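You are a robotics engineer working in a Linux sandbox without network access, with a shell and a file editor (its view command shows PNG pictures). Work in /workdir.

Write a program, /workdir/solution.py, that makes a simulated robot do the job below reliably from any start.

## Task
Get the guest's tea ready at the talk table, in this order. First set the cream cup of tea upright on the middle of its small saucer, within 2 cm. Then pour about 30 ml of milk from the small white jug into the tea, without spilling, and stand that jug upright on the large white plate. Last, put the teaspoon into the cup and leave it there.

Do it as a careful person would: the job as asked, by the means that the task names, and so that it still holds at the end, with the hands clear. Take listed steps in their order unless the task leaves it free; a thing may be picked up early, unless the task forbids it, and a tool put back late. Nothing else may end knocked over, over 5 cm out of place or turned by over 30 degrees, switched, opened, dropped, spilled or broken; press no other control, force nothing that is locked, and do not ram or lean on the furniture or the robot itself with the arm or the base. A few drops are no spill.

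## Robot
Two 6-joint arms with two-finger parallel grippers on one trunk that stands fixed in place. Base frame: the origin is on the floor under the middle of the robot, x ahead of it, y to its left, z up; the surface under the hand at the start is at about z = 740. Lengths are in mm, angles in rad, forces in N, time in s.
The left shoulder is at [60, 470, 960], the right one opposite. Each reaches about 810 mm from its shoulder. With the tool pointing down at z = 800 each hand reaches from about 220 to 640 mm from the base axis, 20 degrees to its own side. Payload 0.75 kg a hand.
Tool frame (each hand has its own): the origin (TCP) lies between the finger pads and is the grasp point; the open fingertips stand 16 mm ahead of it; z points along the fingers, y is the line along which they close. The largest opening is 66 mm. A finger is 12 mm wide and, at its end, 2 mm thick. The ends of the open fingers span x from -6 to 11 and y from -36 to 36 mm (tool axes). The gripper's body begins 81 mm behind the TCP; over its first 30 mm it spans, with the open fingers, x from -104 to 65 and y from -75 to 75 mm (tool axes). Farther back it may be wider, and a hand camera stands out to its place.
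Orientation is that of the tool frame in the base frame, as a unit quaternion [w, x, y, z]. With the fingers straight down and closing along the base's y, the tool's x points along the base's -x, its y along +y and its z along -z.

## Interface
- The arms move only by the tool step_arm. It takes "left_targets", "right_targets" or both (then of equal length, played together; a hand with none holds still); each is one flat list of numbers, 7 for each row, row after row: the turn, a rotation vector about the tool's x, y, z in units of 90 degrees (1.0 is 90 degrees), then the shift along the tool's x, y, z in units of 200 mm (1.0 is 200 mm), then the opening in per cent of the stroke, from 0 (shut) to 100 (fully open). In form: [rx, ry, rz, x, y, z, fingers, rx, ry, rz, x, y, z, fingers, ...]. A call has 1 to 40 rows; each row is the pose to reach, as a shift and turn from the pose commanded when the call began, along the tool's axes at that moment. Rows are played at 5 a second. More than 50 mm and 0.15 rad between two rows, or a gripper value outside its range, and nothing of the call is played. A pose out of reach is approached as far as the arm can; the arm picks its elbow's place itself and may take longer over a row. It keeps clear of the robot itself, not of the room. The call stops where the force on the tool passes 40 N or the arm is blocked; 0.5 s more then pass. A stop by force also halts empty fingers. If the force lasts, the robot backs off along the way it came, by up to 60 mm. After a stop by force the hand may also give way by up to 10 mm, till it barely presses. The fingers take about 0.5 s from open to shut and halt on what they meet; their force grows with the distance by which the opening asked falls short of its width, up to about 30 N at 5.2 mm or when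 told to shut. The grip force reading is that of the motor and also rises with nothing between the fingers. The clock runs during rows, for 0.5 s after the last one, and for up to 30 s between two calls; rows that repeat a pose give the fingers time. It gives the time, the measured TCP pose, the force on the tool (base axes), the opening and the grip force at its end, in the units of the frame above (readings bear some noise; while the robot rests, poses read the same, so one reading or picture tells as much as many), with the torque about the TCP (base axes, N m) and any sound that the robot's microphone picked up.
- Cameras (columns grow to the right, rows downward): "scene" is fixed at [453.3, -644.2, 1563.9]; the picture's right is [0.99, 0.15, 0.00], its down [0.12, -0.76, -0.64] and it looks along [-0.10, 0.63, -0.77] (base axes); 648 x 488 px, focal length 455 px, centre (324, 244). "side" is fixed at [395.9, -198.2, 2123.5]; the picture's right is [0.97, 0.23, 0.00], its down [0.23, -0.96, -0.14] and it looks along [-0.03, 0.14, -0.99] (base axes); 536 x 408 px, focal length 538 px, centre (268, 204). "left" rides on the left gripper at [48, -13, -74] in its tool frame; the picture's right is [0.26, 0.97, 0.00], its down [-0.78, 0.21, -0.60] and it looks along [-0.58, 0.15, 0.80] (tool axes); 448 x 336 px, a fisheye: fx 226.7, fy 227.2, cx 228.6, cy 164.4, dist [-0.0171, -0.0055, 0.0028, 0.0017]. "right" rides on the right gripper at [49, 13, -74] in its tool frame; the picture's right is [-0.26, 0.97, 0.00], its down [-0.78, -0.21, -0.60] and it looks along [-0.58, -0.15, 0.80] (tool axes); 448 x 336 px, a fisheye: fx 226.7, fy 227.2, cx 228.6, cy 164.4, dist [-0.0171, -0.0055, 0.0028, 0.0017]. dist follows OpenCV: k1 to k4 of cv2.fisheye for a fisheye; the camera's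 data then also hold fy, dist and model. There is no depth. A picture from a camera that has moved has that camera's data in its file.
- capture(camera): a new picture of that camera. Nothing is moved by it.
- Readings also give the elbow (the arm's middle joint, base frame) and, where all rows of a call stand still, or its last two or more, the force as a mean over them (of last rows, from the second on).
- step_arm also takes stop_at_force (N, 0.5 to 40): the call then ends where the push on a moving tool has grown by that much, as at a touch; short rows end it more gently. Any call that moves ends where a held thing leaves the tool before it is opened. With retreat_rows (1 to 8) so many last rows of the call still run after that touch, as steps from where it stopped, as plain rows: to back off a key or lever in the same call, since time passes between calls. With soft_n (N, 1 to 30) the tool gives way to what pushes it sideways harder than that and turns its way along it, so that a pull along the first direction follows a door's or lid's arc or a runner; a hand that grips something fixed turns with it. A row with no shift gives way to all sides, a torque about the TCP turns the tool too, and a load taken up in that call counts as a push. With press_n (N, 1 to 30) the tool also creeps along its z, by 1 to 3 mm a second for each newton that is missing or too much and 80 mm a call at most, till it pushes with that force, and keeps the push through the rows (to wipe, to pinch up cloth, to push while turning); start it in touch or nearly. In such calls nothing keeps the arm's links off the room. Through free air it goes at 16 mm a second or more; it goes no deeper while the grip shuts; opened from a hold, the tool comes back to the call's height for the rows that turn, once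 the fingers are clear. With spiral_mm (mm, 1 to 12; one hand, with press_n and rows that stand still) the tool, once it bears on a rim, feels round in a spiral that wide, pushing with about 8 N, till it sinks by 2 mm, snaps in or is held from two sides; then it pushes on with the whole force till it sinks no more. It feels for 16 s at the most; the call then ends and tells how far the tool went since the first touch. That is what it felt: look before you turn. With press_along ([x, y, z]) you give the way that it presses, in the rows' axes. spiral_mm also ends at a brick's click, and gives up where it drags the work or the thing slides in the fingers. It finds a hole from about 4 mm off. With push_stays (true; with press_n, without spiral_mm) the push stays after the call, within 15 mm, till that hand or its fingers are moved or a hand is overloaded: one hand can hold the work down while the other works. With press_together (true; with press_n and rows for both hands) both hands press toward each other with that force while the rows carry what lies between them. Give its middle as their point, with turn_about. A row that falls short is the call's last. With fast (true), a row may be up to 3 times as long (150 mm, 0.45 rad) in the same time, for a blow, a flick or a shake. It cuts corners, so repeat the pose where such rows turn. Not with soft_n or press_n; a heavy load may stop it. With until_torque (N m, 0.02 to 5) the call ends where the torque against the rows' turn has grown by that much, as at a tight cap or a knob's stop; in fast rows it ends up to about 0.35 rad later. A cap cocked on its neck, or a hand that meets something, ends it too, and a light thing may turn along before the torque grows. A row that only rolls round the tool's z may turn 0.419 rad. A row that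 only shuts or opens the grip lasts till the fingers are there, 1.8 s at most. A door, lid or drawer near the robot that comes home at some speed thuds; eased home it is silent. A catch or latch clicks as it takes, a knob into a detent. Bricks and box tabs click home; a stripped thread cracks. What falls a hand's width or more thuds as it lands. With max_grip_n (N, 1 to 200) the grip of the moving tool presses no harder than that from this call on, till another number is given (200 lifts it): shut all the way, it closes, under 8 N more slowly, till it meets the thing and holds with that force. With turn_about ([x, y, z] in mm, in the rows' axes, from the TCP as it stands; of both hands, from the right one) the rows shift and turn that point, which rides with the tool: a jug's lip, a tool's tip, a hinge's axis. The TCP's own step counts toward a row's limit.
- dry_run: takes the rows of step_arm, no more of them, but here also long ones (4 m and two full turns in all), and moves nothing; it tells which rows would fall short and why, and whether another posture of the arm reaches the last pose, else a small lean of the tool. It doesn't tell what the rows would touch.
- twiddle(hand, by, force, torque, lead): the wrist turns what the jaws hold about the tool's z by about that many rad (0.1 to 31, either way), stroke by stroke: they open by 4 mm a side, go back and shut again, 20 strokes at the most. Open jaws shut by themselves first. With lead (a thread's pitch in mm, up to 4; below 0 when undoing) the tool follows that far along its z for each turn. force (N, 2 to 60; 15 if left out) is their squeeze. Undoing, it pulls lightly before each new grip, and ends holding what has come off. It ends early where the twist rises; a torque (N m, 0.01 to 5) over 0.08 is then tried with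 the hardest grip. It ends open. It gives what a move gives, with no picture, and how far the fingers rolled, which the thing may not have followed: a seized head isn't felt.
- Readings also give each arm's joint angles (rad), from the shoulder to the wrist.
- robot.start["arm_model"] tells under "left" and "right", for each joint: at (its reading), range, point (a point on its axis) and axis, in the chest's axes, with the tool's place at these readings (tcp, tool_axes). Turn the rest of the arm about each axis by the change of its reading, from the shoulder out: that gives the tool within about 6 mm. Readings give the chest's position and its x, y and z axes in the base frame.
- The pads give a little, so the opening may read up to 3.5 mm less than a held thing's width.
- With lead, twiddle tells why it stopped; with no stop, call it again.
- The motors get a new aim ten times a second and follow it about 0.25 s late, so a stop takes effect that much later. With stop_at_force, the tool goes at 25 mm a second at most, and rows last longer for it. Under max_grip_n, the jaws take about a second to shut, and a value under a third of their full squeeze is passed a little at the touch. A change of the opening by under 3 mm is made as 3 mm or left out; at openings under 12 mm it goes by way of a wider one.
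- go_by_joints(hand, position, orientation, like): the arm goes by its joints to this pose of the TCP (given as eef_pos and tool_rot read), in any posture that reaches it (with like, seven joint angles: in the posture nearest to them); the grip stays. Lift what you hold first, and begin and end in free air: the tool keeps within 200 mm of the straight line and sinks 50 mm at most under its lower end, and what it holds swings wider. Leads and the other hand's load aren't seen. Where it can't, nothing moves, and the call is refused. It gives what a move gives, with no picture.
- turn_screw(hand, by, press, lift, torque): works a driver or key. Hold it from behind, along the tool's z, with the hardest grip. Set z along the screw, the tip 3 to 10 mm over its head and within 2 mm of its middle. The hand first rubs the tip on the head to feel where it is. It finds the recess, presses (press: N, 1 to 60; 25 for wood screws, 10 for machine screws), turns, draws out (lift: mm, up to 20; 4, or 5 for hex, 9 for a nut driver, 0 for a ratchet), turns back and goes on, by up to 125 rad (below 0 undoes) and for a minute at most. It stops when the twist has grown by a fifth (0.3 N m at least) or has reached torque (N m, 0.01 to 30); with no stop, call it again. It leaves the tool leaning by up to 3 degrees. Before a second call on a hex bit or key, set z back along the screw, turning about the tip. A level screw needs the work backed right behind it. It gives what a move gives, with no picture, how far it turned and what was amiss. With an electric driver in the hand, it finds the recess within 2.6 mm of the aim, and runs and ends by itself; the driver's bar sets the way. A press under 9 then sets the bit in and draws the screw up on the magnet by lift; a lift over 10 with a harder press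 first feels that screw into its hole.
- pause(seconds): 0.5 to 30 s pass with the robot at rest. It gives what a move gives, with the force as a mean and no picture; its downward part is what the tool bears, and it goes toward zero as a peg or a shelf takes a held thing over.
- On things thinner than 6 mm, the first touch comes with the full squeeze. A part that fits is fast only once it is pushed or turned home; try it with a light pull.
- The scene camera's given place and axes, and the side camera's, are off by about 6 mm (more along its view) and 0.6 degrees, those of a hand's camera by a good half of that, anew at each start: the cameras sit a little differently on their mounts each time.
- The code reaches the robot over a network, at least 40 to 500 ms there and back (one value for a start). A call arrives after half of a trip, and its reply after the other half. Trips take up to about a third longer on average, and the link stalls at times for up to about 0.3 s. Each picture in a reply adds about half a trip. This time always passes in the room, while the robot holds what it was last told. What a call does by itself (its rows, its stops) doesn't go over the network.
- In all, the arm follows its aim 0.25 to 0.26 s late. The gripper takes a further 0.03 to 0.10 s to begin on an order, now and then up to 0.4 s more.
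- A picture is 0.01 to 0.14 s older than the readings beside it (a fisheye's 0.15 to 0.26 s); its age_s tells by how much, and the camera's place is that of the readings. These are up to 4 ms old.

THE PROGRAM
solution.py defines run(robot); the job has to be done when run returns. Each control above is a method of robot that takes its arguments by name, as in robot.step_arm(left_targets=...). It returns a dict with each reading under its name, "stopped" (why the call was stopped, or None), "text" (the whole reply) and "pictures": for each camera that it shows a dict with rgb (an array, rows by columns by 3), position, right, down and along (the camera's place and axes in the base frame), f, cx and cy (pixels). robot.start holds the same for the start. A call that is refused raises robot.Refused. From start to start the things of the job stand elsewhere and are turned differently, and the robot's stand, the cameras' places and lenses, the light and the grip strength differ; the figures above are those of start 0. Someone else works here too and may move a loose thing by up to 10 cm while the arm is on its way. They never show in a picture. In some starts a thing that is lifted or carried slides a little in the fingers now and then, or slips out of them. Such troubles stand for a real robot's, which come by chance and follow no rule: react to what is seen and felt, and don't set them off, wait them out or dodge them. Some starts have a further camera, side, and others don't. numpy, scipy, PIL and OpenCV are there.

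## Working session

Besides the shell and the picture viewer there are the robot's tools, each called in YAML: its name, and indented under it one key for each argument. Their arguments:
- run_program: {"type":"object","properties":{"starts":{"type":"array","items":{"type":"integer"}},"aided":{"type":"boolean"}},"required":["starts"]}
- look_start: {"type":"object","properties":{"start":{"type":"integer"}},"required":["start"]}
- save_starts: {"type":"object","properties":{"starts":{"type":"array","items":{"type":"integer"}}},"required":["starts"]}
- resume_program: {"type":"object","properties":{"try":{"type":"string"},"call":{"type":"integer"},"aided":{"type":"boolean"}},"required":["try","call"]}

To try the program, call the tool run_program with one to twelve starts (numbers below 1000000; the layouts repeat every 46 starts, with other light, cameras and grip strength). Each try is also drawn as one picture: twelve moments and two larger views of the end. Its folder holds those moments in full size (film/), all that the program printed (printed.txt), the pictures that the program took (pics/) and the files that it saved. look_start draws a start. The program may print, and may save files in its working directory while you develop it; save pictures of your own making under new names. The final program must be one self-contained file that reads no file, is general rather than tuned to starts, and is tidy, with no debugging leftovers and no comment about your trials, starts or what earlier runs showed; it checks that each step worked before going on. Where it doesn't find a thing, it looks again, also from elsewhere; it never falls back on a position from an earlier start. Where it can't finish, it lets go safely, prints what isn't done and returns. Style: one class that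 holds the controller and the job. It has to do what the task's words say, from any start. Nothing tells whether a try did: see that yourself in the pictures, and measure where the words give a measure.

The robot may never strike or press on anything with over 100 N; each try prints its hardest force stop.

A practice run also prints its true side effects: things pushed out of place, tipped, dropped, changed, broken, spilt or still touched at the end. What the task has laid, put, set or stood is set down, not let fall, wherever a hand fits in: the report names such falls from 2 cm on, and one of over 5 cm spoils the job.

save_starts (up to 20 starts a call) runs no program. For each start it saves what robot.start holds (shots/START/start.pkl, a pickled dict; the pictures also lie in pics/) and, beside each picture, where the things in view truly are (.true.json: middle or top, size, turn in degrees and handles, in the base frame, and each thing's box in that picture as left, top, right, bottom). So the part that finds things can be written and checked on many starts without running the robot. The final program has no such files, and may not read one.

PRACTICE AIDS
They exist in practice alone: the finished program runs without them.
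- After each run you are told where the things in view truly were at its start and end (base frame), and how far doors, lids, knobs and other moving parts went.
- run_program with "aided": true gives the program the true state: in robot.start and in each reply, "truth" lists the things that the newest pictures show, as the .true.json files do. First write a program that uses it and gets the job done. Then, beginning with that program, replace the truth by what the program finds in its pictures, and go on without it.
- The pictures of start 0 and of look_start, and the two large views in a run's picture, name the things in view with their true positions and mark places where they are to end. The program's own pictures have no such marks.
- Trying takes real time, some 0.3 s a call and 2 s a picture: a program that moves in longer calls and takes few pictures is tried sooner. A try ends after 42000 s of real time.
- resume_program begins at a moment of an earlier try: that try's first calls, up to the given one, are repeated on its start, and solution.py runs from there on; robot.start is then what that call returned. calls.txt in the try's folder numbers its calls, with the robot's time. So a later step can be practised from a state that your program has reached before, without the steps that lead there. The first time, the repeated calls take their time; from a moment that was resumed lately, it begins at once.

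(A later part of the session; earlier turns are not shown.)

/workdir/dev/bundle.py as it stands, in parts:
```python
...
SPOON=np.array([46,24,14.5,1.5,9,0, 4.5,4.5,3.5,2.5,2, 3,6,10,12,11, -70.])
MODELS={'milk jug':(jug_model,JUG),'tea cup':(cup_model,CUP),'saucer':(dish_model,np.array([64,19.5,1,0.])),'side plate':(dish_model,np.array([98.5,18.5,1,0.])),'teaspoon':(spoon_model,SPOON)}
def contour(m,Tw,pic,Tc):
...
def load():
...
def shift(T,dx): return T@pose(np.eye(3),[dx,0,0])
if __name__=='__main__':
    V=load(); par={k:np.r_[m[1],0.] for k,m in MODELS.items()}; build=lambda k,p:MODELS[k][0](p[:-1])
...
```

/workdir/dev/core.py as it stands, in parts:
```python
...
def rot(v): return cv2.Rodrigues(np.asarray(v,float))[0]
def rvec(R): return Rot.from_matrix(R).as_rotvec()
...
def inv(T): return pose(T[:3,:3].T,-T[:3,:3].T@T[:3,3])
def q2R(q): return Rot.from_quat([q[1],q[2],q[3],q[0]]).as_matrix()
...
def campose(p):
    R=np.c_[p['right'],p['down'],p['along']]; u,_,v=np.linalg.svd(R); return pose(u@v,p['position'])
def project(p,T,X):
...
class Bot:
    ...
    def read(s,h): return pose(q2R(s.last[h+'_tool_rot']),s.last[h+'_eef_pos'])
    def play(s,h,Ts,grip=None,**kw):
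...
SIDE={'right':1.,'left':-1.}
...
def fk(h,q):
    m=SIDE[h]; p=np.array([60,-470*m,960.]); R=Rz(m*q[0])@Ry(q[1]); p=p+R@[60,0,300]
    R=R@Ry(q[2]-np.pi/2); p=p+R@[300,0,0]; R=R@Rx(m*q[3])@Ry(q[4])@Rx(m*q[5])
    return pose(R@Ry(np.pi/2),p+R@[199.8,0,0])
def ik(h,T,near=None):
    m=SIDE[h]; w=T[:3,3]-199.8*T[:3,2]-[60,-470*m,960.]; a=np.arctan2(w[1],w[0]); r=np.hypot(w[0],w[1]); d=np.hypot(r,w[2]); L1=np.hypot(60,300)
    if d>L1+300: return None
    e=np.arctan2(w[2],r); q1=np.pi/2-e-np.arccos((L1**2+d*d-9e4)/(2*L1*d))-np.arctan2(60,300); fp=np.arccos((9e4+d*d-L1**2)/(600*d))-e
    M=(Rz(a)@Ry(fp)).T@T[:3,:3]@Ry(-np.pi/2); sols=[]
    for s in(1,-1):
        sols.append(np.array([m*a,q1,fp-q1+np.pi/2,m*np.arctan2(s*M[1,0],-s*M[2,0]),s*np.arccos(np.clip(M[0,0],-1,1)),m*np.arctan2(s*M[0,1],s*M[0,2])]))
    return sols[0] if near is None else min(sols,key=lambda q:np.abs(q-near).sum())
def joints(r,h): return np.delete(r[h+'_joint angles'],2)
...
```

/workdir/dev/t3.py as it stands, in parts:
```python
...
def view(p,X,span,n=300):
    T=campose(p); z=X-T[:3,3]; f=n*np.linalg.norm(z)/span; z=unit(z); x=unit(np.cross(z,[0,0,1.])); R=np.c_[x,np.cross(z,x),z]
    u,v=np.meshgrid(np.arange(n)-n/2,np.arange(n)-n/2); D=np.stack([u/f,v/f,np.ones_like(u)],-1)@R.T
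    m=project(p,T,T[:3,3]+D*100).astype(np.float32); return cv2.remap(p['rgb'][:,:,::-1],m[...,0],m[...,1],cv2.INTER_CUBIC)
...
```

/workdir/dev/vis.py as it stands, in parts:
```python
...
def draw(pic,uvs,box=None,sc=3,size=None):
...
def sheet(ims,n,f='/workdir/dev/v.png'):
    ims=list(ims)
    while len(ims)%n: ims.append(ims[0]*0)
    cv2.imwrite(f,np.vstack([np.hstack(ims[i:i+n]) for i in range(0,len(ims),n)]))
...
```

View /workdir/dev/v.png

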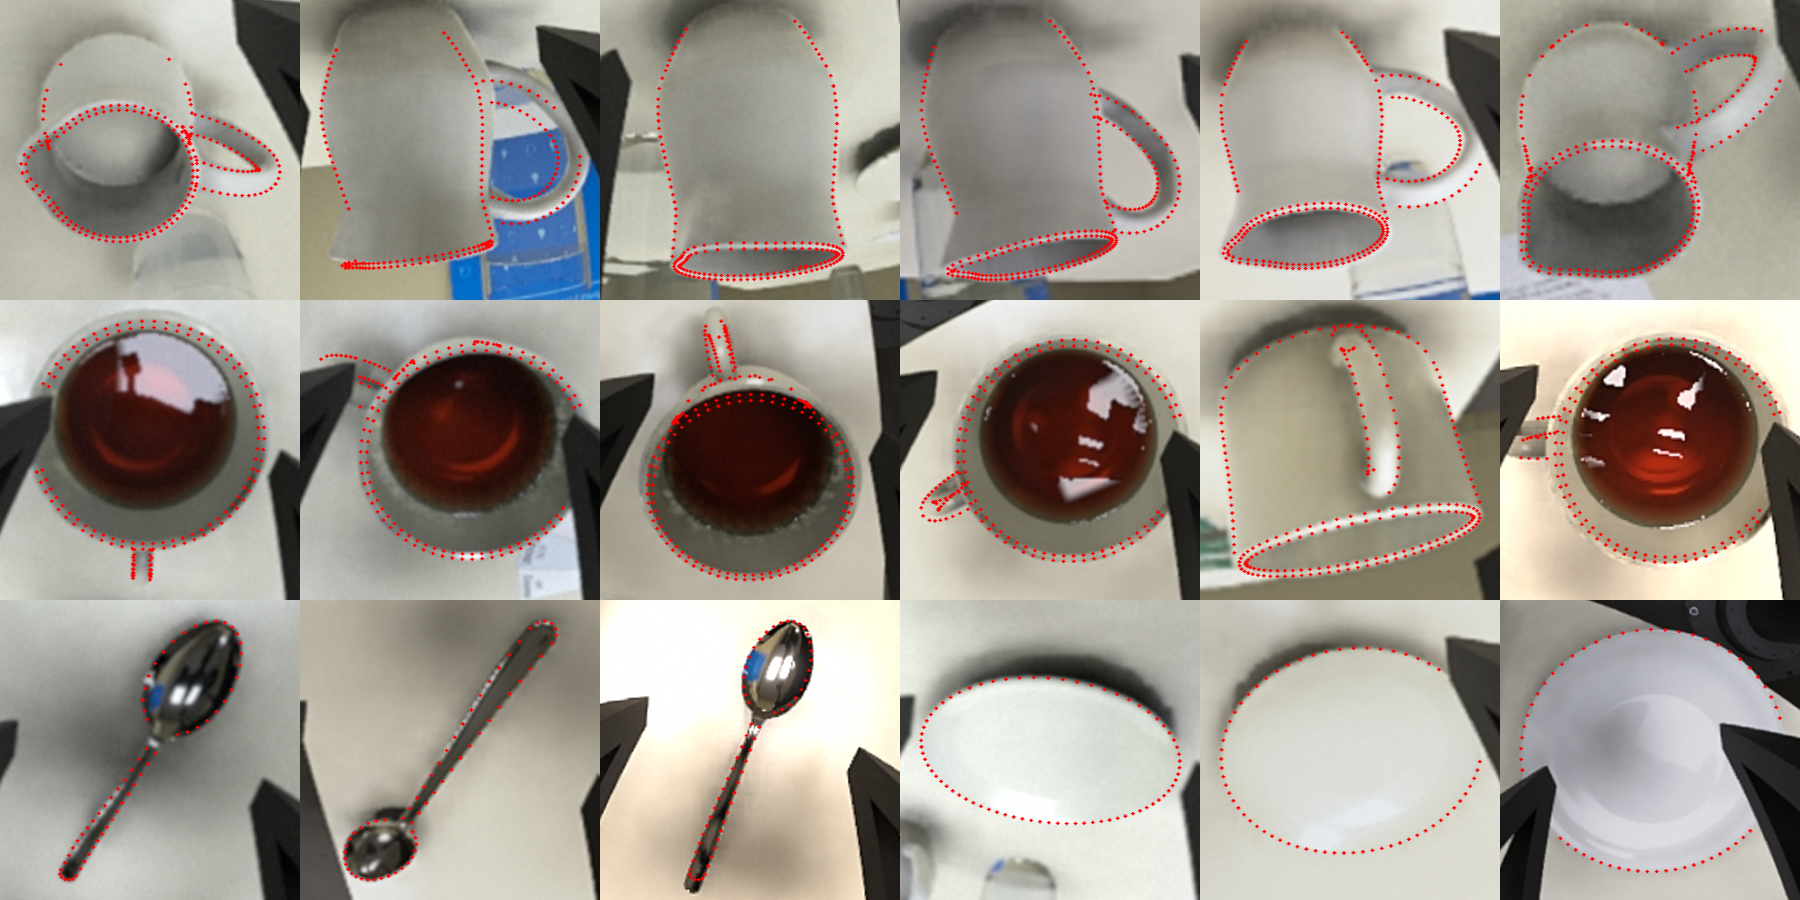

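```bash
cd /workdir; cat > dev/t4.py <<'E'
from bundle import *
np.set_printoptions(precision=1)
par,V=pickle.load(open('dev/bundle.pkl','rb'))
for v in V:
    if v.cam in SIDE and v.s in(1,5):
        h=v.cam; r=v.e['r']; q=joints(r,h); Tr=fk(h,q); Tt=v.T@inv(v.T0)@Tr
        print(v.s,h[0],'%.2f'%v.q,np.degrees(q).round(),'rot(tool ax)',np.degrees(rvec(Tr[:3,:3].T@Tt[:3,:3])),'tcp',Tt[:3,3]-Tr[:3,3])
E
python3 dev/t4.py | awk 'NR%2==0' | head -36
```

```text
1 r 0.54 [ 28.  -7. 112.   0.  78.   8.] rot(tool ax) [-1.  -0.5  0.7] tcp [-2.   0.6  3. ]
1 l 0.31 [ 33.  45.  61. -14.  81. -62.] rot(tool ax) [-0.6  0.7  1.4] tcp [5.7 2.  4. ]
1 l 0.48 [ 30.  41.  68.  -9.  70. -99.] rot(tool ax) [-1.5  2.2  1.6] tcp [ 4.3 -2.6  0.3]
1 l 0.66 [ 57.  44.  72.   5.  58. -32.] rot(tool ax) [-2.3  0.2  2.3] tcp [-0.1 -2.4  0.6]
1 l 0.65 [ 59.  50.  62.   1.  68. -25.] rot(tool ax) [-2.6 -0.   1.8] tcp [ 0.  -2.3  1.4]
1 l 0.35 [ 58.  42.  79.   5.  47. -21.] rot(tool ax) [-1.   0.2  1.9] tcp [-2.7 -2.   3.4]
1 l 0.40 [ 60.  45.  71. -29.  55.  78.] rot(tool ax) [ 0.5 -0.2  0.4] tcp [ 4.1 -6.6  6.8]
1 l 0.38 [ 49.  28. 100. -14.  28.  25.] rot(tool ax) [-0.4 -1.8  3.2] tcp [-6.  -5.   0.7]
1 r 0.44 [ 58.  50.  60. -40.  74. 101.] rot(tool ax) [0.3 1.1 1.2] tcp [-2.3  2.4  3.1]
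1 r 0.40 [42. 49. 43. -7. 86. 62.] rot(tool ax) [-0.7  0.5  0.8] tcp [-2.6  1.1  5.2]
1 r 0.51 [ 17.  17. 101.  36.  41. -63.] rot(tool ax) [-0.1 -0.8  1.2] tcp [-2.5 -2.5  4.8]
1 r 0.32 [35. 42. 50. -1. 87. 21.] rot(tool ax) [-1.3  0.2  1.4] tcp [-0.7  0.9  4.5]
1 r 0.45 [ 50.  50.  61.  20.  35. -31.] rot(tool ax) [-0.5 -1.5  0.6] tcp [-1.7 -4.2  3.3]
1 r 0.68 [52. 46. 69. 15. 70. 68.] rot(tool ax) [-0.3  0.3  0.8] tcp [0.1 2.6 5.9]
1 r 0.61 [50. 41. 57. 18. 90. 75.] rot(tool ax) [-0.5  0.5  0.5] tcp [0.3 0.7 5.3]
1 r 0.55 [ 54.  45.  67. -12.  52.  34.] rot(tool ax) [-0.5 -0.5  1.5] tcp [-2.8  1.1  3.1]
1 r 0.44 [ 31.  14. 119.  23.  47.  84.] rot(tool ax) [ 0.1 -0.2 -0.1] tcp [0.6 2.3 4.6]
1 r 0.53 [ 37.   7. 122.  -0.  55.  -3.] rot(tool ax) [-0.7 -0.5  0.9] tcp [-1.1  1.   4.3]
5 r 0.53 [ 28.  -7. 112.   0.  78.   8.] rot(tool ax) [1.8 1.4 0.1] tcp [ 2.1 -5.2 -7.1]
5 l 0.22 [45. 41. 69.  2. 90.  6.] rot(tool ax) [ 0.3 -0.1  2.3] tcp [-4.5  6.4 15.7]
5 l 0.32 [45. 39. 73.  2. 87.  7.] rot(tool ax) [ 2.5 -0.3  0.4] tcp [-3.8  1.9 -0.4]
5 l 0.37 [ 58.  47.  65.   2.  65. -25.] rot(tool ax) [ 1.7 -0.2 -0.7] tcp [0.8 1.9 2.4]
5 l 0.39 [ 54.  47.  68.  10.  59. -55.] rot(tool ax) [-0.2 -0.9 -0.7] tcp [1.2 2.7 7.4]
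5 l 0.22 [ 49.  41.  84.  29.  44. -73.] rot(tool ax) [-0.8 -0.1  0.1] tcp [ 1.1 -0.8 -0.2]
5 l 0.48 [ 25.  56.  35.  33.  82. -74.] rot(tool ax) [ 1.2 -4.6  1.5] tcp [ 5.4  3.9 12.2]
5 l 0.56 [ 52.  32.  78. -16.  44.  30.] rot(tool ax) [ 1.4  1.8 -1.6] tcp [ 5.1 10.5 -2.3]
5 r 0.50 [ 32.  26.  93. -10.  41.  24.] rot(tool ax) [ 1.9  1.  -0.7] tcp [ 3.5 -1.8 -5.6]
5 r 0.46 [ 23.  50.  34.  -1.  98. -32.] rot(tool ax) [0.7 2.5 0.9] tcp [-0.6 -1.9 -2.1]
5 r 0.52 [ 14.  25. 108.  59.  24. -84.] rot(tool ax) [-1.9  1.2 -0.6] tcp [-0.1  9.1 -5.5]
5 r 0.56 [ 44.  49.  66.  41.  53. -83.] rot(tool ax) [-1.6  2.3  0.2] tcp [-3.4  1.1 -8.4]
5 r 0.24 [52. 49. 65. 15. 75. 57.] rot(tool ax) [ 0.4 -2.9 -0.1] tcp [ 1.  -4.1  4.7]
5 r 0.58 [ 48.  51.  59. -10.  56.  35.] rot(tool ax) [ 2.   1.1 -0. ] tcp [ 5.9 -4.  -4.9]
5 r 0.16 [ 23.  22. 105.  24.  60.  66.] rot(tool ax) [ 1.1 -0.4 -1.6] tcp [-0.9 -2.  -1.5]
5 r 0.34 [ 32.  20. 106.  11.  56.  78.] rot(tool ax) [ 1.5 -1.1  0.2] tcp [ 0.8 -6.2 -6.1]
```

```bash
cd /workdir; mkdir -p src; cat > src/a_geom.py <<'E'
"""Tea service: cup on its saucer, 30 ml of milk, jug on the plate, spoon in the cup.

Lengths are in mm and angles in rad; a pose is a 4 x 4 matrix.
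"""
from types import SimpleNamespace as Record

import cv2
import numpy as np
from scipy.interpolate import CubicSpline, PchipInterpolator
from scipy.spatial.transform import Rotation

DEG = np.pi / 180
UP = np.array([0.0, 0.0, 1.0])
TABLE = 740.0


# ---------------------------------------------------------------- poses

def unit(v):
    return v / (np.linalg.norm(v, axis=-1, keepdims=True) + 1e-12)


def rot(v):
    return cv2.Rodrigues(np.asarray(v, float))[0]


def rot_x(a):
    return rot([a, 0, 0])


def rot_y(a):
    return rot([0, a, 0])


def rot_z(a):
    return rot([0, 0, a])


def rot_vector(R):
    return Rotation.from_matrix(R).as_rotvec()


def pose(R=np.eye(3), p=(0, 0, 0)):
    T = np.eye(4)
    T[:3, :3], T[:3, 3] = R, p
    return T


def inverse(T):
    return pose(T[:3, :3].T, -T[:3, :3].T @ T[:3, 3])


def apply(T, points):
    return np.asarray(points, float) @ T[:3, :3].T + T[:3, 3]


def shifted(T, by):
    return pose(T[:3, :3], T[:3, 3] + by)


def nudged(T, twist):
    """T turned about its own origin and shifted, both in the axes it is given in."""
    return pose(rot(twist[:3]) @ T[:3, :3], T[:3, 3] + twist[3:])


def twist_between(A, B):
    return np.r_[rot_vector(B[:3, :3] @ A[:3, :3].T), B[:3, 3] - A[:3, 3]]


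def heading(v):
    return np.arctan2(v[1], v[0])


def level(a):
    return np.array([np.cos(a), np.sin(a), 0.0])


def wrap(a):
    return (a + np.pi) % (2 * np.pi) - np.pi


def tilt_of(T):
    return np.arccos(np.clip(T[2, 2], -1, 1))


def pointing(azimuth, pitch):
    """Tool axes with level jaws, the fingers heading to azimuth and pitch below level."""
    return rot_z(azimuth) @ rot_y(pitch + np.pi / 2)

E
cat > src/b_vision.py <<'E'

# ---------------------------------------------------------------- pictures

def stated_pose(picture):
    u, _, v = np.linalg.svd(np.c_[picture["right"], picture["down"], picture["along"]])
    return pose(u @ v, picture["position"])


def project(picture, camera, points):
    c = (points - camera[:3, 3]) @ camera[:3, :3]
    if "dist" in picture:
        r = np.hypot(c[..., 0], c[..., 1]) + 1e-9
        angle = np.minimum(np.arctan2(r, c[..., 2]), 1.5)
        scale = angle * np.polyval([*picture["dist"][::-1], 1], angle ** 2) / r
    else:
        scale = 1 / np.maximum(c[..., 2], 1.0)
    return np.stack([picture["cx"] + picture["f"] * scale * c[..., 0],
                     picture["cy"] + picture.get("fy", picture["f"]) * scale * c[..., 1]], -1)


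def sample(image, uv):
    uv = uv.astype(np.float32)
    return cv2.remap(image, uv[..., 0], uv[..., 1], cv2.INTER_LINEAR,
                     borderMode=cv2.BORDER_REPLICATE)


def blur(image, sigma):
    return cv2.GaussianBlur(image, (0, 0), sigma)


def gradient(image):
    return np.dstack([cv2.Sobel(image, cv2.CV_32F, 1, 0), cv2.Sobel(image, cv2.CV_32F, 0, 1)]) / 8


def make_view(name, picture):
    """A picture with its edge maps: 16 directions of falling brightness, 8 of any change."""
    rgb = picture["rgb"].astype(np.float32)
    grey = rgb.mean(2)
    tint = rgb[..., 2] - rgb[..., :2].mean(2)
    lit = (grey > 110) & (grey < 250)
    channels, floors = [], []
    for plane, sigma in ((grey, 0.7), (tint, 1.0)):
        fine = gradient(blur(plane, sigma))
        size = np.linalg.norm(fine, axis=2)
        floor = max(2.2 * np.median(size[lit]), 1.5) if lit.any() else 2.0
        sharp = np.maximum(size - 0.8 * np.linalg.norm(gradient(blur(plane, 2.5)), axis=2), 0)
        sharp *= (size / (cv2.dilate(size, np.ones((3, 3))) + 1e-3)) ** 2
        strength = sharp ** 2 / (sharp ** 2 + floor ** 2)
        falls = [-(fine @ level(k * np.pi / 8)[:2].astype(np.float32)) / (size + 1e-3)
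                 for k in range(16)]
        channels.append(np.array([strength * np.maximum(f, 0) ** 6 for f in falls]))
        floors.append(floor)
    either = np.maximum(*channels)
    either = np.maximum(either[:8], either[8:])
    maps = np.concatenate([np.maximum(channels[0], 0.3 * np.concatenate([either] * 2)), either])
    planes = np.dstack([blur(grey, 0.6) / floors[0], blur(tint, 0.9) / floors[1]])
    return Record(name=name, picture=picture, rgb=rgb, grey=grey, planes=planes, maps=maps,
                  spread={}, blind=np.zeros(grey.shape, bool))


def edge_maps(view, reach):
    """The edge maps widened by reach pixels, less the clutter around."""
    if reach not in view.spread:
        disc = cv2.getStructuringElement(cv2.MORPH_ELLIPSE, (2 * reach + 1,) * 2)
        maps = [blur(cv2.dilate(m * ~view.blind, disc), 0.6 + 0.6 * reach) for m in view.maps]
        width = 4 * reach + 13
        maps = np.array([m - 0.8 * cv2.blur(m, (width, width)) for m in maps])
        maps[:, view.blind] = 0
        maps[:, [0, -1]] = maps[:, :, [0, -1]] = 0
        view.spread[reach] = maps
    return view.spread[reach]


def edge_support(view, reach, uv, normal, polarity):
    """How well each point lies on an edge of its direction; uv may stack many guesses."""
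    maps = edge_maps(view, reach)
    turn = np.round(np.arctan2(normal[..., 1], normal[..., 0]) * 8 / np.pi).astype(int)
    channel = np.where(polarity == 0, 16 + turn % 8, (turn + 8 * (polarity > 0)) % 16)
    u = np.clip(uv[..., 0] + 0.5, 0, maps.shape[2] - 1).astype(int)
    v = np.clip(uv[..., 1] + 0.5, 0, maps.shape[1] - 1).astype(int)
    return maps[channel, v, u]


def in_sight(view, uv):
    rows, columns = view.blind.shape
    u = np.clip(uv[..., 0] + 0.5, 0, columns - 1).astype(int)
    v = np.clip(uv[..., 1] + 0.5, 0, rows - 1).astype(int)
    return (u > 2) & (u < columns - 3) & (v > 2) & (v < rows - 3) & ~view.blind[v, u]


def nearest_edges(view, uv, normal, polarity, reach):
    """Offset along each normal to the most likely edge, and how clear that edge is."""
    steps = np.arange(-reach - 1.5, reach + 1.51, 0.5)
    line = uv[:, None] + steps[:, None] * normal[:, None]
    along = (normal[:, ::-1] * [1, -1])[:, None]
    profile = sum(sample(view.planes, line + k * along) for k in (-1.5, 0, 1.5)) / 3
    slope = profile[:, 2:] - profile[:, :-2]
    size = np.hypot(slope[..., 0], 0.7 * slope[..., 1])
    before, here, after = size[:, :-2], size[:, 1:-1], size[:, 2:]
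    offset = steps[2:-2] - 0.25 * (after - before) / np.minimum(after + before - 2 * here, -1e-6)
    clear = here ** 2 / (here ** 2 + 1.2) * ((here >= after) & (here > before))
    clear *= np.where(slope[:, 1:-1, 0] * polarity[:, None] < 0, 0.25, 1.0)
    best = np.argmax(clear * np.minimum(here, 8) ** 0.3 * np.exp(-1.4 * (offset / reach) ** 2), 1)
    rows = np.arange(len(uv))
    return np.clip(offset[rows, best], -reach, reach), clear[rows, best]


# ---------------------------------------------------------------- outlines
# An outline is a table of short tube pieces: centre, tangent, radius, slope of the radius,
# the side that is seen, and whether the picture turns darker (-1) or lighter (1) beyond it.

def band(centres, radius=0.0, sides=(1, -1), polarity=(0, 0), slope=0.0):
    centres = np.asarray(centres, float)
    tangents = unit(np.gradient(centres, axis=0))
    ones = np.ones(len(centres))
    return np.vstack([np.c_[centres, tangents, radius * ones, slope * ones, side * ones, dark * ones]
                      for side, dark in zip(sides, polarity)])


def circle(radius, z, count=200):
    a = np.linspace(0, 2 * np.pi, count, endpoint=False)
    return np.c_[radius * np.cos(a), radius * np.sin(a), z + 0 * a]


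def turned_wall(heights, radii, low, high):
    profile = PchipInterpolator(heights, radii)
    z = np.linspace(low, high, 240)
    return band(np.c_[0 * z, 0 * z, z], profile(z), slope=profile(z, 1))


def loop(xs, zs, count=90):
    xz = CubicSpline(range(len(xs)), np.c_[xs, zs])(np.linspace(0, len(xs) - 1, count))
    return np.insert(xz, 1, 0, axis=1)


def silhouette(pieces, eye):
    """Where the sight lines from eye graze the pieces: points, normals, and which exist."""
    centre, tangent = pieces[:, :3], pieces[:, 3:6]
    radius, slope, side = pieces[:, 6:7], pieces[:, 7:8], pieces[:, 8:9]
    height = ((eye - centre) * tangent).sum(1, keepdims=True)
    across = eye - centre - height * tangent
    cosine = (radius + slope * height) / (np.linalg.norm(across, axis=1, keepdims=True) + 1e-9)
    exists = np.abs(cosine[:, 0]) < 0.995
    cosine = np.clip(cosine, -1, 1)
    out = cosine * unit(across) + side * np.sqrt(1 - cosine ** 2) * np.cross(tangent, unit(across))
    return centre + radius * out, unit(out - slope * tangent), exists


def behind(shape, points, eye, slack):
    """Which points the shape's round body hides from eye, all in the shape's frame."""
    ray = unit(eye - points)
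    flat = np.maximum((ray[:, :2] ** 2).sum(1), 1e-6)
    closest = np.clip(-(points[:, :2] * ray[:, :2]).sum(1) / flat - 70, 0,
                      np.linalg.norm(eye - points, axis=1))
    p = points[:, None] + (closest[:, None] + np.arange(2, 140, 4.0))[..., None] * ray[:, None]
    wall = np.interp(p[..., 2], shape.heights, shape.radii, left=-99, right=-99)
    return (np.hypot(p[..., 0], p[..., 1]) < wall + slack).any(1)


def outline(shape, place, picture, camera, spacing=3.0):
    """The shape's visible outline at place, thinned to about spacing pixels."""
    eye = apply(inverse(place), camera[:3, 3])
    points, normals, exists = silhouette(shape.pieces, eye)
    uv = project(picture, camera, apply(place, points))
    run = np.cumsum(np.minimum(np.linalg.norm(np.diff(uv, axis=0), axis=1), spacing)) // spacing
    index = 1 + np.flatnonzero((np.diff(run, prepend=0) > 0) & exists[1:])
    index = index[shape.shows(points[index], normals[index], shape.pieces[index], eye)]
    world = apply(place, points[index])
    normal = unit(project(picture, camera, world + 0.2 * normals[index] @ place[:3, :3].T) - uv[index])
    return Record(index=index, points=world, uv=uv[index], normal=normal,
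                  polarity=shape.pieces[index, 9])


def part_of(line, keep):
    return Record(**{key: value[keep] for key, value in vars(line).items()})

E
cat > dev/shapes_dev.py <<'E'
def vessel(heights,radii,pieces,extra=None):
    sh=Record(heights=np.array(heights,float),radii=np.array(radii,float),pieces=np.vstack(pieces))
    def shows(p,n,pc,eye):
        ok=~behind(sh,p,eye,-1.0)
        return ok if extra is None else ok&extra(p,n,pc)
    sh.shows=shows; return sh
def jug_model(p):
    zs=[0,8,20,32,44,56,68,80,90,98]; rs=p[:10]; rimr,rimz,w,sp,sw,spz=p[10:16]
    a=np.linspace(0,2*np.pi,200,endpoint=False); b=np.exp(-(np.abs(a-np.pi)/(sw/20))**(p[29]/10))
    rim=circle(rimr+sp*b,rimz+spz*b); hd=loop(p[16:22],p[22:28])[6:-9]
    return vessel(zs,rs,[turned_wall(zs,rs,4,95),band(rim,w,polarity=(0,-1)),band(hd,p[28])],lambda P,n,pc:~((pc[:,6]>15)&(P[:,2]>76)&(P[:,0]<-18)))
JUG=np.array([26.7,30.2,33.9,36.5,35.7,33.2,30.7,28.6,29.3,30.1, 28.6,99.3,1.2,8.5,8,0.4, 32.8,55.1,70,65,48.1,27.6, 33.7,40.1,61.1,80.8,88.9,82.6, 5,17.])
def cup_model(p):
    zs=[0,5,13,22,36,54,71]; rs=[29,33,*p[3:8]]; hd=loop(p[11:17],p[17:23])[9:-9]
    tea=band(circle(p[24],p[25]),0,(1,),(1,))
    sh=vessel(zs,rs,[turned_wall(zs[2:],rs[2:],15,69),band(circle(p[8],p[9]),p[10],polarity=(0,-1)),band(hd,p[23]),band(circle(p[0],p[1]),p[2],(1,),(-1,)),tea])
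    def shows(P,n,pc,eye):
        t=(p[9]-P[:,2])/(eye[2]-P[:,2]); top=P+t[:,None]*(eye-P)
        return np.where(pc[:,9]>0,(np.hypot(top[:,0],top[:,1])<p[8]-p[10]-1.5)&(eye[2]>p[9]),~behind(sh,P,eye,-1.)&~((pc[:,2]<15)&(pc[:,9]<0)&(n[:,2]>-.1)))
    sh.shows=shows; return sh
CUP=np.array([32,13.2,8.4, 40.8,41.5,41.8,42.4,43.3, 41.5,71.5,1.7, 40.2,54.3,64.2,67.5,58.1,40.2, 16,21.2,34.2,52.7,64.5,61.1, 4, 37.5,43.])
def dish_model(p):
    sh=vessel([0,p[1]],[p[0]*.55,p[0]-1],[band(circle(p[0],p[1],320),p[2],(1,),(-1,))]); sh.shows=lambda P,n,pc,eye:np.ones(len(P),bool); return sh
def spoon_model(p):
    a=np.radians(np.linspace(-155,155,70)); bowl=np.c_[p[0]+p[1]*np.cos(a),p[2]*np.sin(a)*(1-p[3]/10*np.cos(a)),p[4]+p[5]*np.cos(a)]
    xs=[-66,-50,-25,0,18]; x=np.linspace(-65,17,50); w=PchipInterpolator(xs,p[6:11])(x); z=PchipInterpolator(xs,p[11:16])(x)
    a=np.radians(np.linspace(105,255,9)); end=np.c_[p[16]+4+4*np.cos(a),p[6]*np.sin(a),p[11]+0*a]
    sh=vessel([0,1],[0,0],[band(c,.8,(1,),(1,)) for c in(bowl,np.c_[x,w,z][::-1],end,np.c_[x,-w,z])]); sh.shows=lambda P,n,pc,eye:np.ones(len(P),bool); return sh
SPOON=np.array([46.9,21.8,13,.76,9.9,0,3.4,3.4,2.5,1.5,1.2,2.5,2.5,6.8,11.3,13,-69.])
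MODELS={'milk jug':(jug_model,JUG,-1.45),'tea cup':(cup_model,CUP,.7),'saucer':(dish_model,np.array([64,18.5,1.6]),0),'side plate':(dish_model,np.array([98,19.5,1.2]),0),'teaspoon':(spoon_model,SPOON,0)}
E
cat > dev/bundle2.py <<'E'
import sys,pickle; sys.path.insert(0,'/workdir/dev')
from vis import draw,sheet,truths,true_pose,SIDE
import bundle
for f in('src/a_geom.py','src/b_vision.py','dev/shapes_dev.py'): exec(open('/workdir/'+f).read())
np.set_printoptions(suppress=True,linewidth=200,precision=2)
def lines(v,ms,par,T,w,sp=3.):
    out={}
    for k in ms:
        Tw=v.poses[k]@pose(p=[par[k][-1],0,0]); L=outline(ms[k],Tw,v.pic,T,sp); ok=in_sight(w,L.uv)&((L.points-T[:3,3])@T[:3,2]>10)
        for o in('milk jug','tea cup'):
            if o!=k and len(ok): B=inverse(v.poses[o]); ok&=~behind(ms[o],apply(B,L.points),apply(B,T[:3,3]),3)
        if ok.sum()>=8: out[k]=(Tw,part_of(L,ok))
    return out
def search(v,ms,par,w):
    T=v.T0; rng=np.random.default_rng(0); s0=np.r_[[.025]*3,[5]*3] if v.cam in SIDE else np.r_[[.008]*3,[5]*3]; C=np.diag(s0**2)
    for reach in(5,3,3,2,2,1,1,0,0):
        Ls=[L for _,L in lines(v,ms,par,T,w,5.).values()]
        if not Ls: return T
        X,uv,n,po=[np.concatenate([getattr(L,a) for L in Ls]) for a in('points','uv','normal','polarity')]
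        J=np.stack([(project(v.pic,nudged(T,e*1e-4),X)-uv)/1e-4 for e in np.eye(6)],-1)
        S=rng.multivariate_normal(np.zeros(6),C,2500); cur=twist_between(v.T0,T)
        sc=edge_support(w,reach,uv+(S@J.reshape(-1,6).T).reshape(len(S),-1,2),n,po).mean(1)*40-.5*(((S+cur)/s0)**2).sum(1)*.5
        top=S[np.argsort(-sc)[:40]]; T=nudged(T,top[:5].mean(0)); D=top-top[:5].mean(0); C=D.T@D/len(D)*1.3+np.diag((s0*.02)**2)
    return T
def mk(v):
    w=make_view(v.cam,v.pic); w.blind=v.pic['mask']>.5; return w
if __name__=='__main__':
    V=bundle.load(); par={k:np.r_[m[1],m[2]] for k,m in MODELS.items()}; build=lambda k,p:MODELS[k][0](p[:-1]); p0=np.concatenate(list(par.values()))
    if len(sys.argv)>1: par=pickle.load(open('dev/bundle2.pkl','rb'))[0]
    ms={k:build(k,par[k]) for k in par}
    for v in V:
        del v.img; v.w=mk(v); v.T=search(v,ms,par,v.w); v.w.maps=v.w.spread=v.w.rgb=None
    off={}; n=0
    for k in par: off[k]=n; n+=len(par[k])
    for it,reach in enumerate([4,3,3,3,3,2.5,2.5,2,2,2,2]):
        ms={k:build(k,par[k]) for k in par}; dm={k:[build(k,par[k]+.05*np.eye(len(par[k]))[j]) for j in range(len(par[k])-1)] for k in par}
        H=np.diag(np.full(n,1/1.**2)); g=-(np.concatenate(list(par.values()))-p0)/1.**2; back=[]; res=[]
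        for v in V:
            A=[np.zeros((1,6))];B=[np.zeros((1,n))];r=[[0.]];W=[[0.]]
            for k,(Tw,L) in lines(v,ms,par,v.T,v.w).items():
                X,uv,nn=L.points,L.uv,L.normal; d,w=nearest_edges(v.w,uv,nn,L.polarity,reach)
                Gx=np.stack([((project(v.pic,v.T,X+.01*e)-uv)*nn).sum(1)/.01 for e in np.eye(3)],1)
                A.append(-np.c_[np.cross(X-v.T[:3,3],Gx),Gx]); b=np.zeros((len(X),n)); eye=(inverse(Tw)@v.T)[:3,3]; X0=silhouette(ms[k].pieces[L.index],eye)[0]
                for j,m2 in enumerate(dm[k]): b[:,off[k]+j]=(((silhouette(m2.pieces[L.index],eye)[0]-X0)@Tw[:3,:3].T)*Gx).sum(1)/.05
                b[:,off[k]+len(par[k])-1]=Gx@Tw[:3,0]; B.append(b); r.append(d); W.append(w/(1+(d/(reach*.5))**2)**2)
            A,B,r,W=np.vstack(A),np.vstack(B),np.concatenate(r),np.concatenate(W)*.3
            pr=np.r_[[1/.04**2]*3,[1/6.**2]*3] if v.cam in SIDE else np.r_[[1/.01**2]*3,[1/6.**2]*3]
            cur=twist_between(v.T0,v.T); v.H=(A.T*W)@A
            Ci=np.linalg.inv(v.H+np.diag(pr)); a=(A.T*W)@r-pr*cur; AB=(A.T*W)@B; v.C=Ci; v.q=W.mean()/.3
            if it>1 and v.q>.4: H+=(B.T*W)@B-AB.T@Ci@AB; g+=(B.T*W)@r-AB.T@Ci@a
            back.append((Ci,a,AB)); res.append(v.q)
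        dp=np.linalg.solve(H,g)*(it>1)*1.3
        for k in par: par[k]=par[k]+dp[off[k]:off[k]+len(par[k])]
        for v,(Ci,a,AB) in zip(V,back): v.T=nudged(v.T,Ci@(a-AB@dp))
    print(it,np.percentile(res,[10,50,90]),np.abs(dp).max(),flush=True)
    for k in par: print(k,par[k])
    ms={k:build(k,par[k]) for k in par}; o=[]
    for k,c in(('milk jug',6),('tea cup',12)):
        a=[v for v in V if v.e and (v.e['tag']==k or k=='milk jug' and v.e['tag'][:3]=='jug')]
        for v in a[1::len(a)//c][:c]:
            o.append(draw(v.pic,[(lines(v,ms,par,v.T,v.w)[k][1].uv,(0,0,255))],size=300))
    sheet(o,6)
    for v in V: del v.w
    pickle.dump((par,V),open('dev/bundle2.pkl','wb'))
E
export OMP_NUM_THREADS=1; rm dev/v.png; time python3 dev/bundle2.py && python3 dev/bundle2.py again
```

```text
10 [0.55 0.68 0.77] 0.10074516892969017
milk jug [27.16 30.39 34.07 37.02 36.25 33.54 31.28 28.96 29.58 30.23 29.47 99.65  1.18  7.46  6.88 -0.03 33.14 55.82 70.26 64.62 48.32 27.68 33.63 37.77 61.85 80.22 87.6  82.22  5.23 17.7  -1.5 ]
tea cup [31.7  13.54  9.08 40.7  42.05 41.87 42.61 44.26 42.55 72.46  1.61 40.08 52.55 63.91 67.29 58.17 40.19 16.35 23.6  34.63 53.11 64.47 60.98  4.02 39.6  44.24  1.2 ]
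saucer [64.61 16.45  0.55 -0.03]
side plate [97.93 19.56  1.33  0.07]
teaspoon [ 46.78  21.26  12.91   1.09   9.63  -0.12   3.52   3.42   2.35   1.2    0.9    2.19   1.69   6.4   11.    13.54 -68.35   0.29]
10 [0.56 0.69 0.77] 0.21541350672548373
milk jug [27.19 30.49 34.09 37.04 36.31 33.58 31.26 29.02 29.64 30.49 29.52 99.76  1.24  7.49  6.93 -0.01 33.16 55.75 70.28 64.47 48.52 27.7  33.37 37.46 61.99 80.11 87.48 82.14  5.22 17.73 -1.51]
tea cup [31.68 13.36  9.14 41.03 42.29 42.1  42.72 44.28 42.59 72.41  1.63 40.08 52.69 63.98 67.3  58.09 40.19 16.4  23.59 34.64 53.17 64.42 61.03  4.05 39.67 44.04  1.15]
saucer [64.84 16.31  0.34 -0.01]
side plate [97.95 19.55  1.33  0.03]
teaspoon [ 46.7   21.28  12.91   1.09   9.56  -0.13   3.49   3.41   2.35   1.2    0.9    2.17   1.57   6.31  10.96  13.49 -68.36   0.36]
real	1m47.412s
user	1m39.333s
sys	0m4.638s
```

View /workdir/dev/v.png

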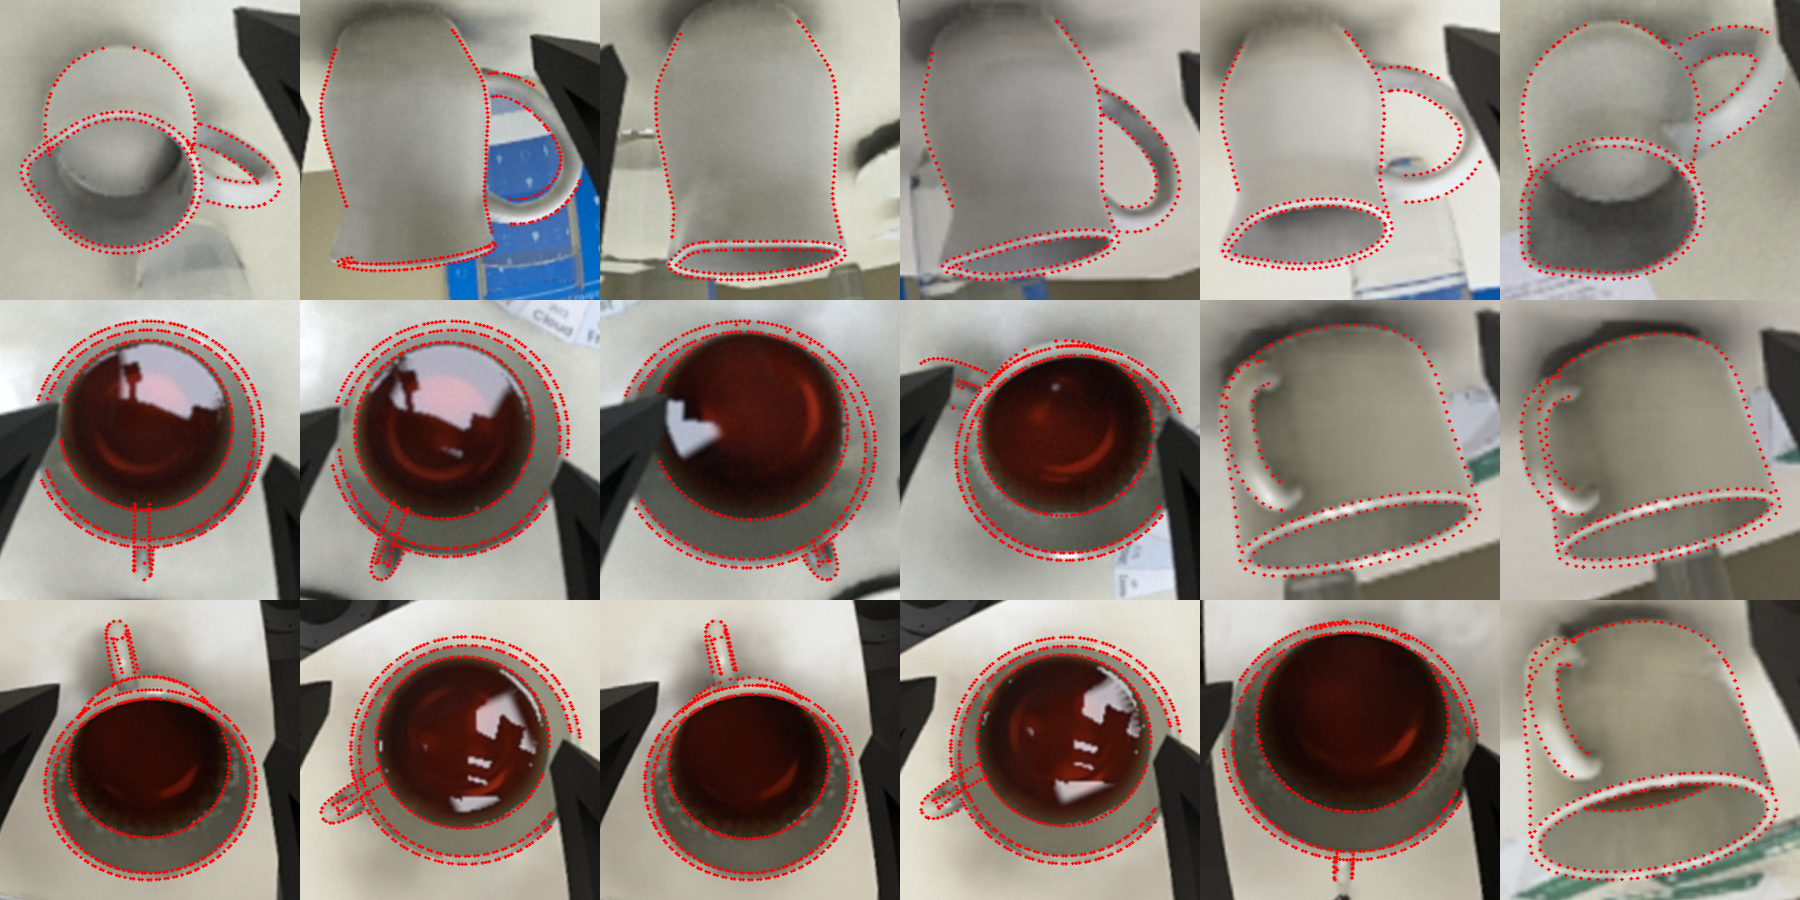

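```bash
cd /workdir
cat > dev/t5.py <<'E'
from bundle2 import *
import core
from scipy.optimize import least_squares
par,V=pickle.load(open('dev/bundle2.pkl','rb'))
def frames(h,q):
    m=SIDE[h]; p=np.array([60,-470*m,960.]); R=rot_z(m*q[0]); ax=[m*UP,R[:,1],R[:,1]]; pts=[p,p]; R=R@rot_y(q[1]); p=p+R@[60,0,300]; pts.append(p)
    R=R@rot_y(q[2]-np.pi/2); p=p+R@[300,0,0]; ax.append(m*R[:,0]); R=R@rot_x(m*q[3]); ax.append(R[:,1]); R=R@rot_y(q[4]); ax.append(m*R[:,0]); return np.array(ax),np.array(pts+[p]*3)
def torque(h,q):
    ax,pts=frames(h,q); T=core.fk(h,q); ms=[(1,.9,(pts[1]+pts[2])/2),(2,.9,(pts[2]+pts[3])/2),(5,.9,T[:3,3]-T[:3,2]*120-T[:3,0]*12)]
    return np.array([sum(m*ax[j]@np.cross(c-pts[j],-UP)*9.81e-3 for l,m,c in ms if l>=j) for j in range(6)])
G={}
for v in V:
    if v.cam in SIDE and v.q>.5: G.setdefault((v.s,v.cam),[]).append(v)
for (s,h),vs in G.items():
    D=[]
    for v in vs:
        q=core.joints(v.e['r'],h); Tr=core.fk(h,q); Tr=pose(core.q2R(v.e['r'][h+'_tool_rot']),v.e['r'][h+'_eef_pos']); ax,pts=frames(h,q); c=v.T0[:3,3]
        J=np.r_[ax.T*DEG,np.cross(ax,c-pts).T*DEG]; M=np.zeros((6,6)); M[:3,:3]=Tr[:3,:3]*DEG; M[3:,3:]=Tr[:3,:3]
        qc=core.ik(h,v.e['cmd'][h],q); e=np.degrees(q-qc)
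        D.append((J,M,twist_between(v.T0,v.T),np.linalg.inv(v.H+np.eye(6)*1e-6)+np.diag(np.r_[[.002]*3,[.5]*3]**2),torque(h,q),e))
    for name,use,sp in(('off',0,0.01),('off+play.2',0,.2),('off+play.4',0,.4),('off+flex',1,.01),('off+flex+play.2',1,.2),('off+flex+play.4',1,.4)):
        pr=np.r_[[.6]*3,[1.5]*3,[.35]*3,[3]*3,np.array([.01,.2,.3,1,1,1])*(use+1e-3)]
        H=np.diag(1/pr**2); g=np.zeros(18); ld=0; rr=0
        for J,M,t,C,tq,e in D:
            A=np.c_[J,M,J*tq]; C=C+J@J.T*sp**2; W=np.linalg.inv(C); H+=A.T@W@A; g+=A.T@W@t; ld+=np.linalg.slogdet(C)[1]; rr+=t@W@t
        x=np.linalg.solve(H,g); nll=.5*(rr-g@x+ld+np.linalg.slogdet(H)[1]+2*np.log(pr).sum())
        R=np.array([t-np.c_[J,M,J*tq]@x for J,M,t,C,tq,e in D])
        if name=='off+flex+play.2': print('\n',s,h,len(D),'off',x[:6],'mount',x[6:12],'flex',x[13:],'res deg/mm',np.degrees(np.median(np.linalg.norm(R[:,:3],axis=1))).round(2),np.median(np.linalg.norm(R[:,3:],axis=1)).round(2))
        print(name,round(nll),end='; ')
E
python3 dev/t5.py
```

```text
off -45; off+play.2 -36; off+play.4 -29; off+flex -43; 
 0 left 6 off [-0.47  0.2  -0.29  0.27  1.57  0.74] mount [ 0.15  0.09 -0.05 -0.61  1.44  1.88] flex [ 0.03 -0.17  0.24 -0.3   0.  ] res deg/mm 0.35 1.9
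off+flex+play.2 -34; off+flex+play.4 -28; off -65; off+play.2 -54; off+play.4 -44; off+flex -62; 
 0 right 7 off [ 0.88  0.18 -0.15 -2.9   0.22 -2.92] mount [ 0.13  0.58 -0.16 -5.81 -1.59  3.87] flex [ 0.03 -0.07  0.35  0.59  0.  ] res deg/mm 0.49 1.84
off+flex+play.2 -52; off+flex+play.4 -43; off -197; off+play.2 -177; off+play.4 -143; off+flex -199; 
 1 left 16 off [ 1.29 -0.24  0.13 -2.62 -0.69  0.34] mount [ 0.01 -0.2  -0.06  2.97  2.56  1.05] flex [ 0.01 -0.01  0.08 -0.77  0.  ] res deg/mm 0.22 1.54
off+flex+play.2 -174; off+flex+play.4 -141; off -272; off+play.2 -218; off+play.4 -175; off+flex -267; 
 1 right 20 off [-0.18  0.11 -0.12  0.75  0.31  0.46] mount [-0.16 -0.41  0.02  1.85  0.6  -3.37] flex [-0.01 -0.04  0.22 -0.18  0.  ] res deg/mm 0.29 0.93
off+flex+play.2 -214; off+flex+play.4 -172; off -178; off+play.2 -150; off+play.4 -121; off+flex -176; 
 5 left 15 off [-1.98 -0.07  0.01  4.5   0.65 -3.36] mount [ 0.25 -0.34  0.16 -0.4   1.9   1.84] flex [-0.01  0.05 -0.44  0.22 -0.02] res deg/mm 0.33 1.03
off+flex+play.2 -147; off+flex+play.4 -119; off -97; off+play.2 -153; off+play.4 -127; off+flex -106; 
 5 right 17 off [ 0.05  1.18 -0.39 -1.81  1.97  0.78] mount [ 0.    0.38  0.02 -3.54  1.    1.29] flex [-0.   -0.23 -0.18  0.03  0.01] res deg/mm 0.39 2.85
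off+flex+play.2 -151; off+flex+play.4 -126; off -228; off+play.2 -185; off+play.4 -148; off+flex -225; 
 20 left 16 off [-1.13 -0.01 -0.17  2.28  1.12 -0.2 ] mount [ 0.02 -0.06 -0.02  0.71  2.7  -1.61] flex [ 0.04 -0.06 -0.17  0.11 -0.01] res deg/mm 0.19 0.83
off+flex+play.2 -182; off+flex+play.4 -146; off -253; off+play.2 -203; off+play.4 -163; off+flex -248; 
 20 right 18 off [-0.89 -0.47  0.28  2.68 -1.12 -1.55] mount [-0.09  0.19 -0.1   2.03  2.14 -3.76] flex [-0.01  0.18  0.32 -0.08 -0.01] res deg/mm 0.21 1.26
off+flex+play.2 -200; off+flex+play.4 -161; 
```

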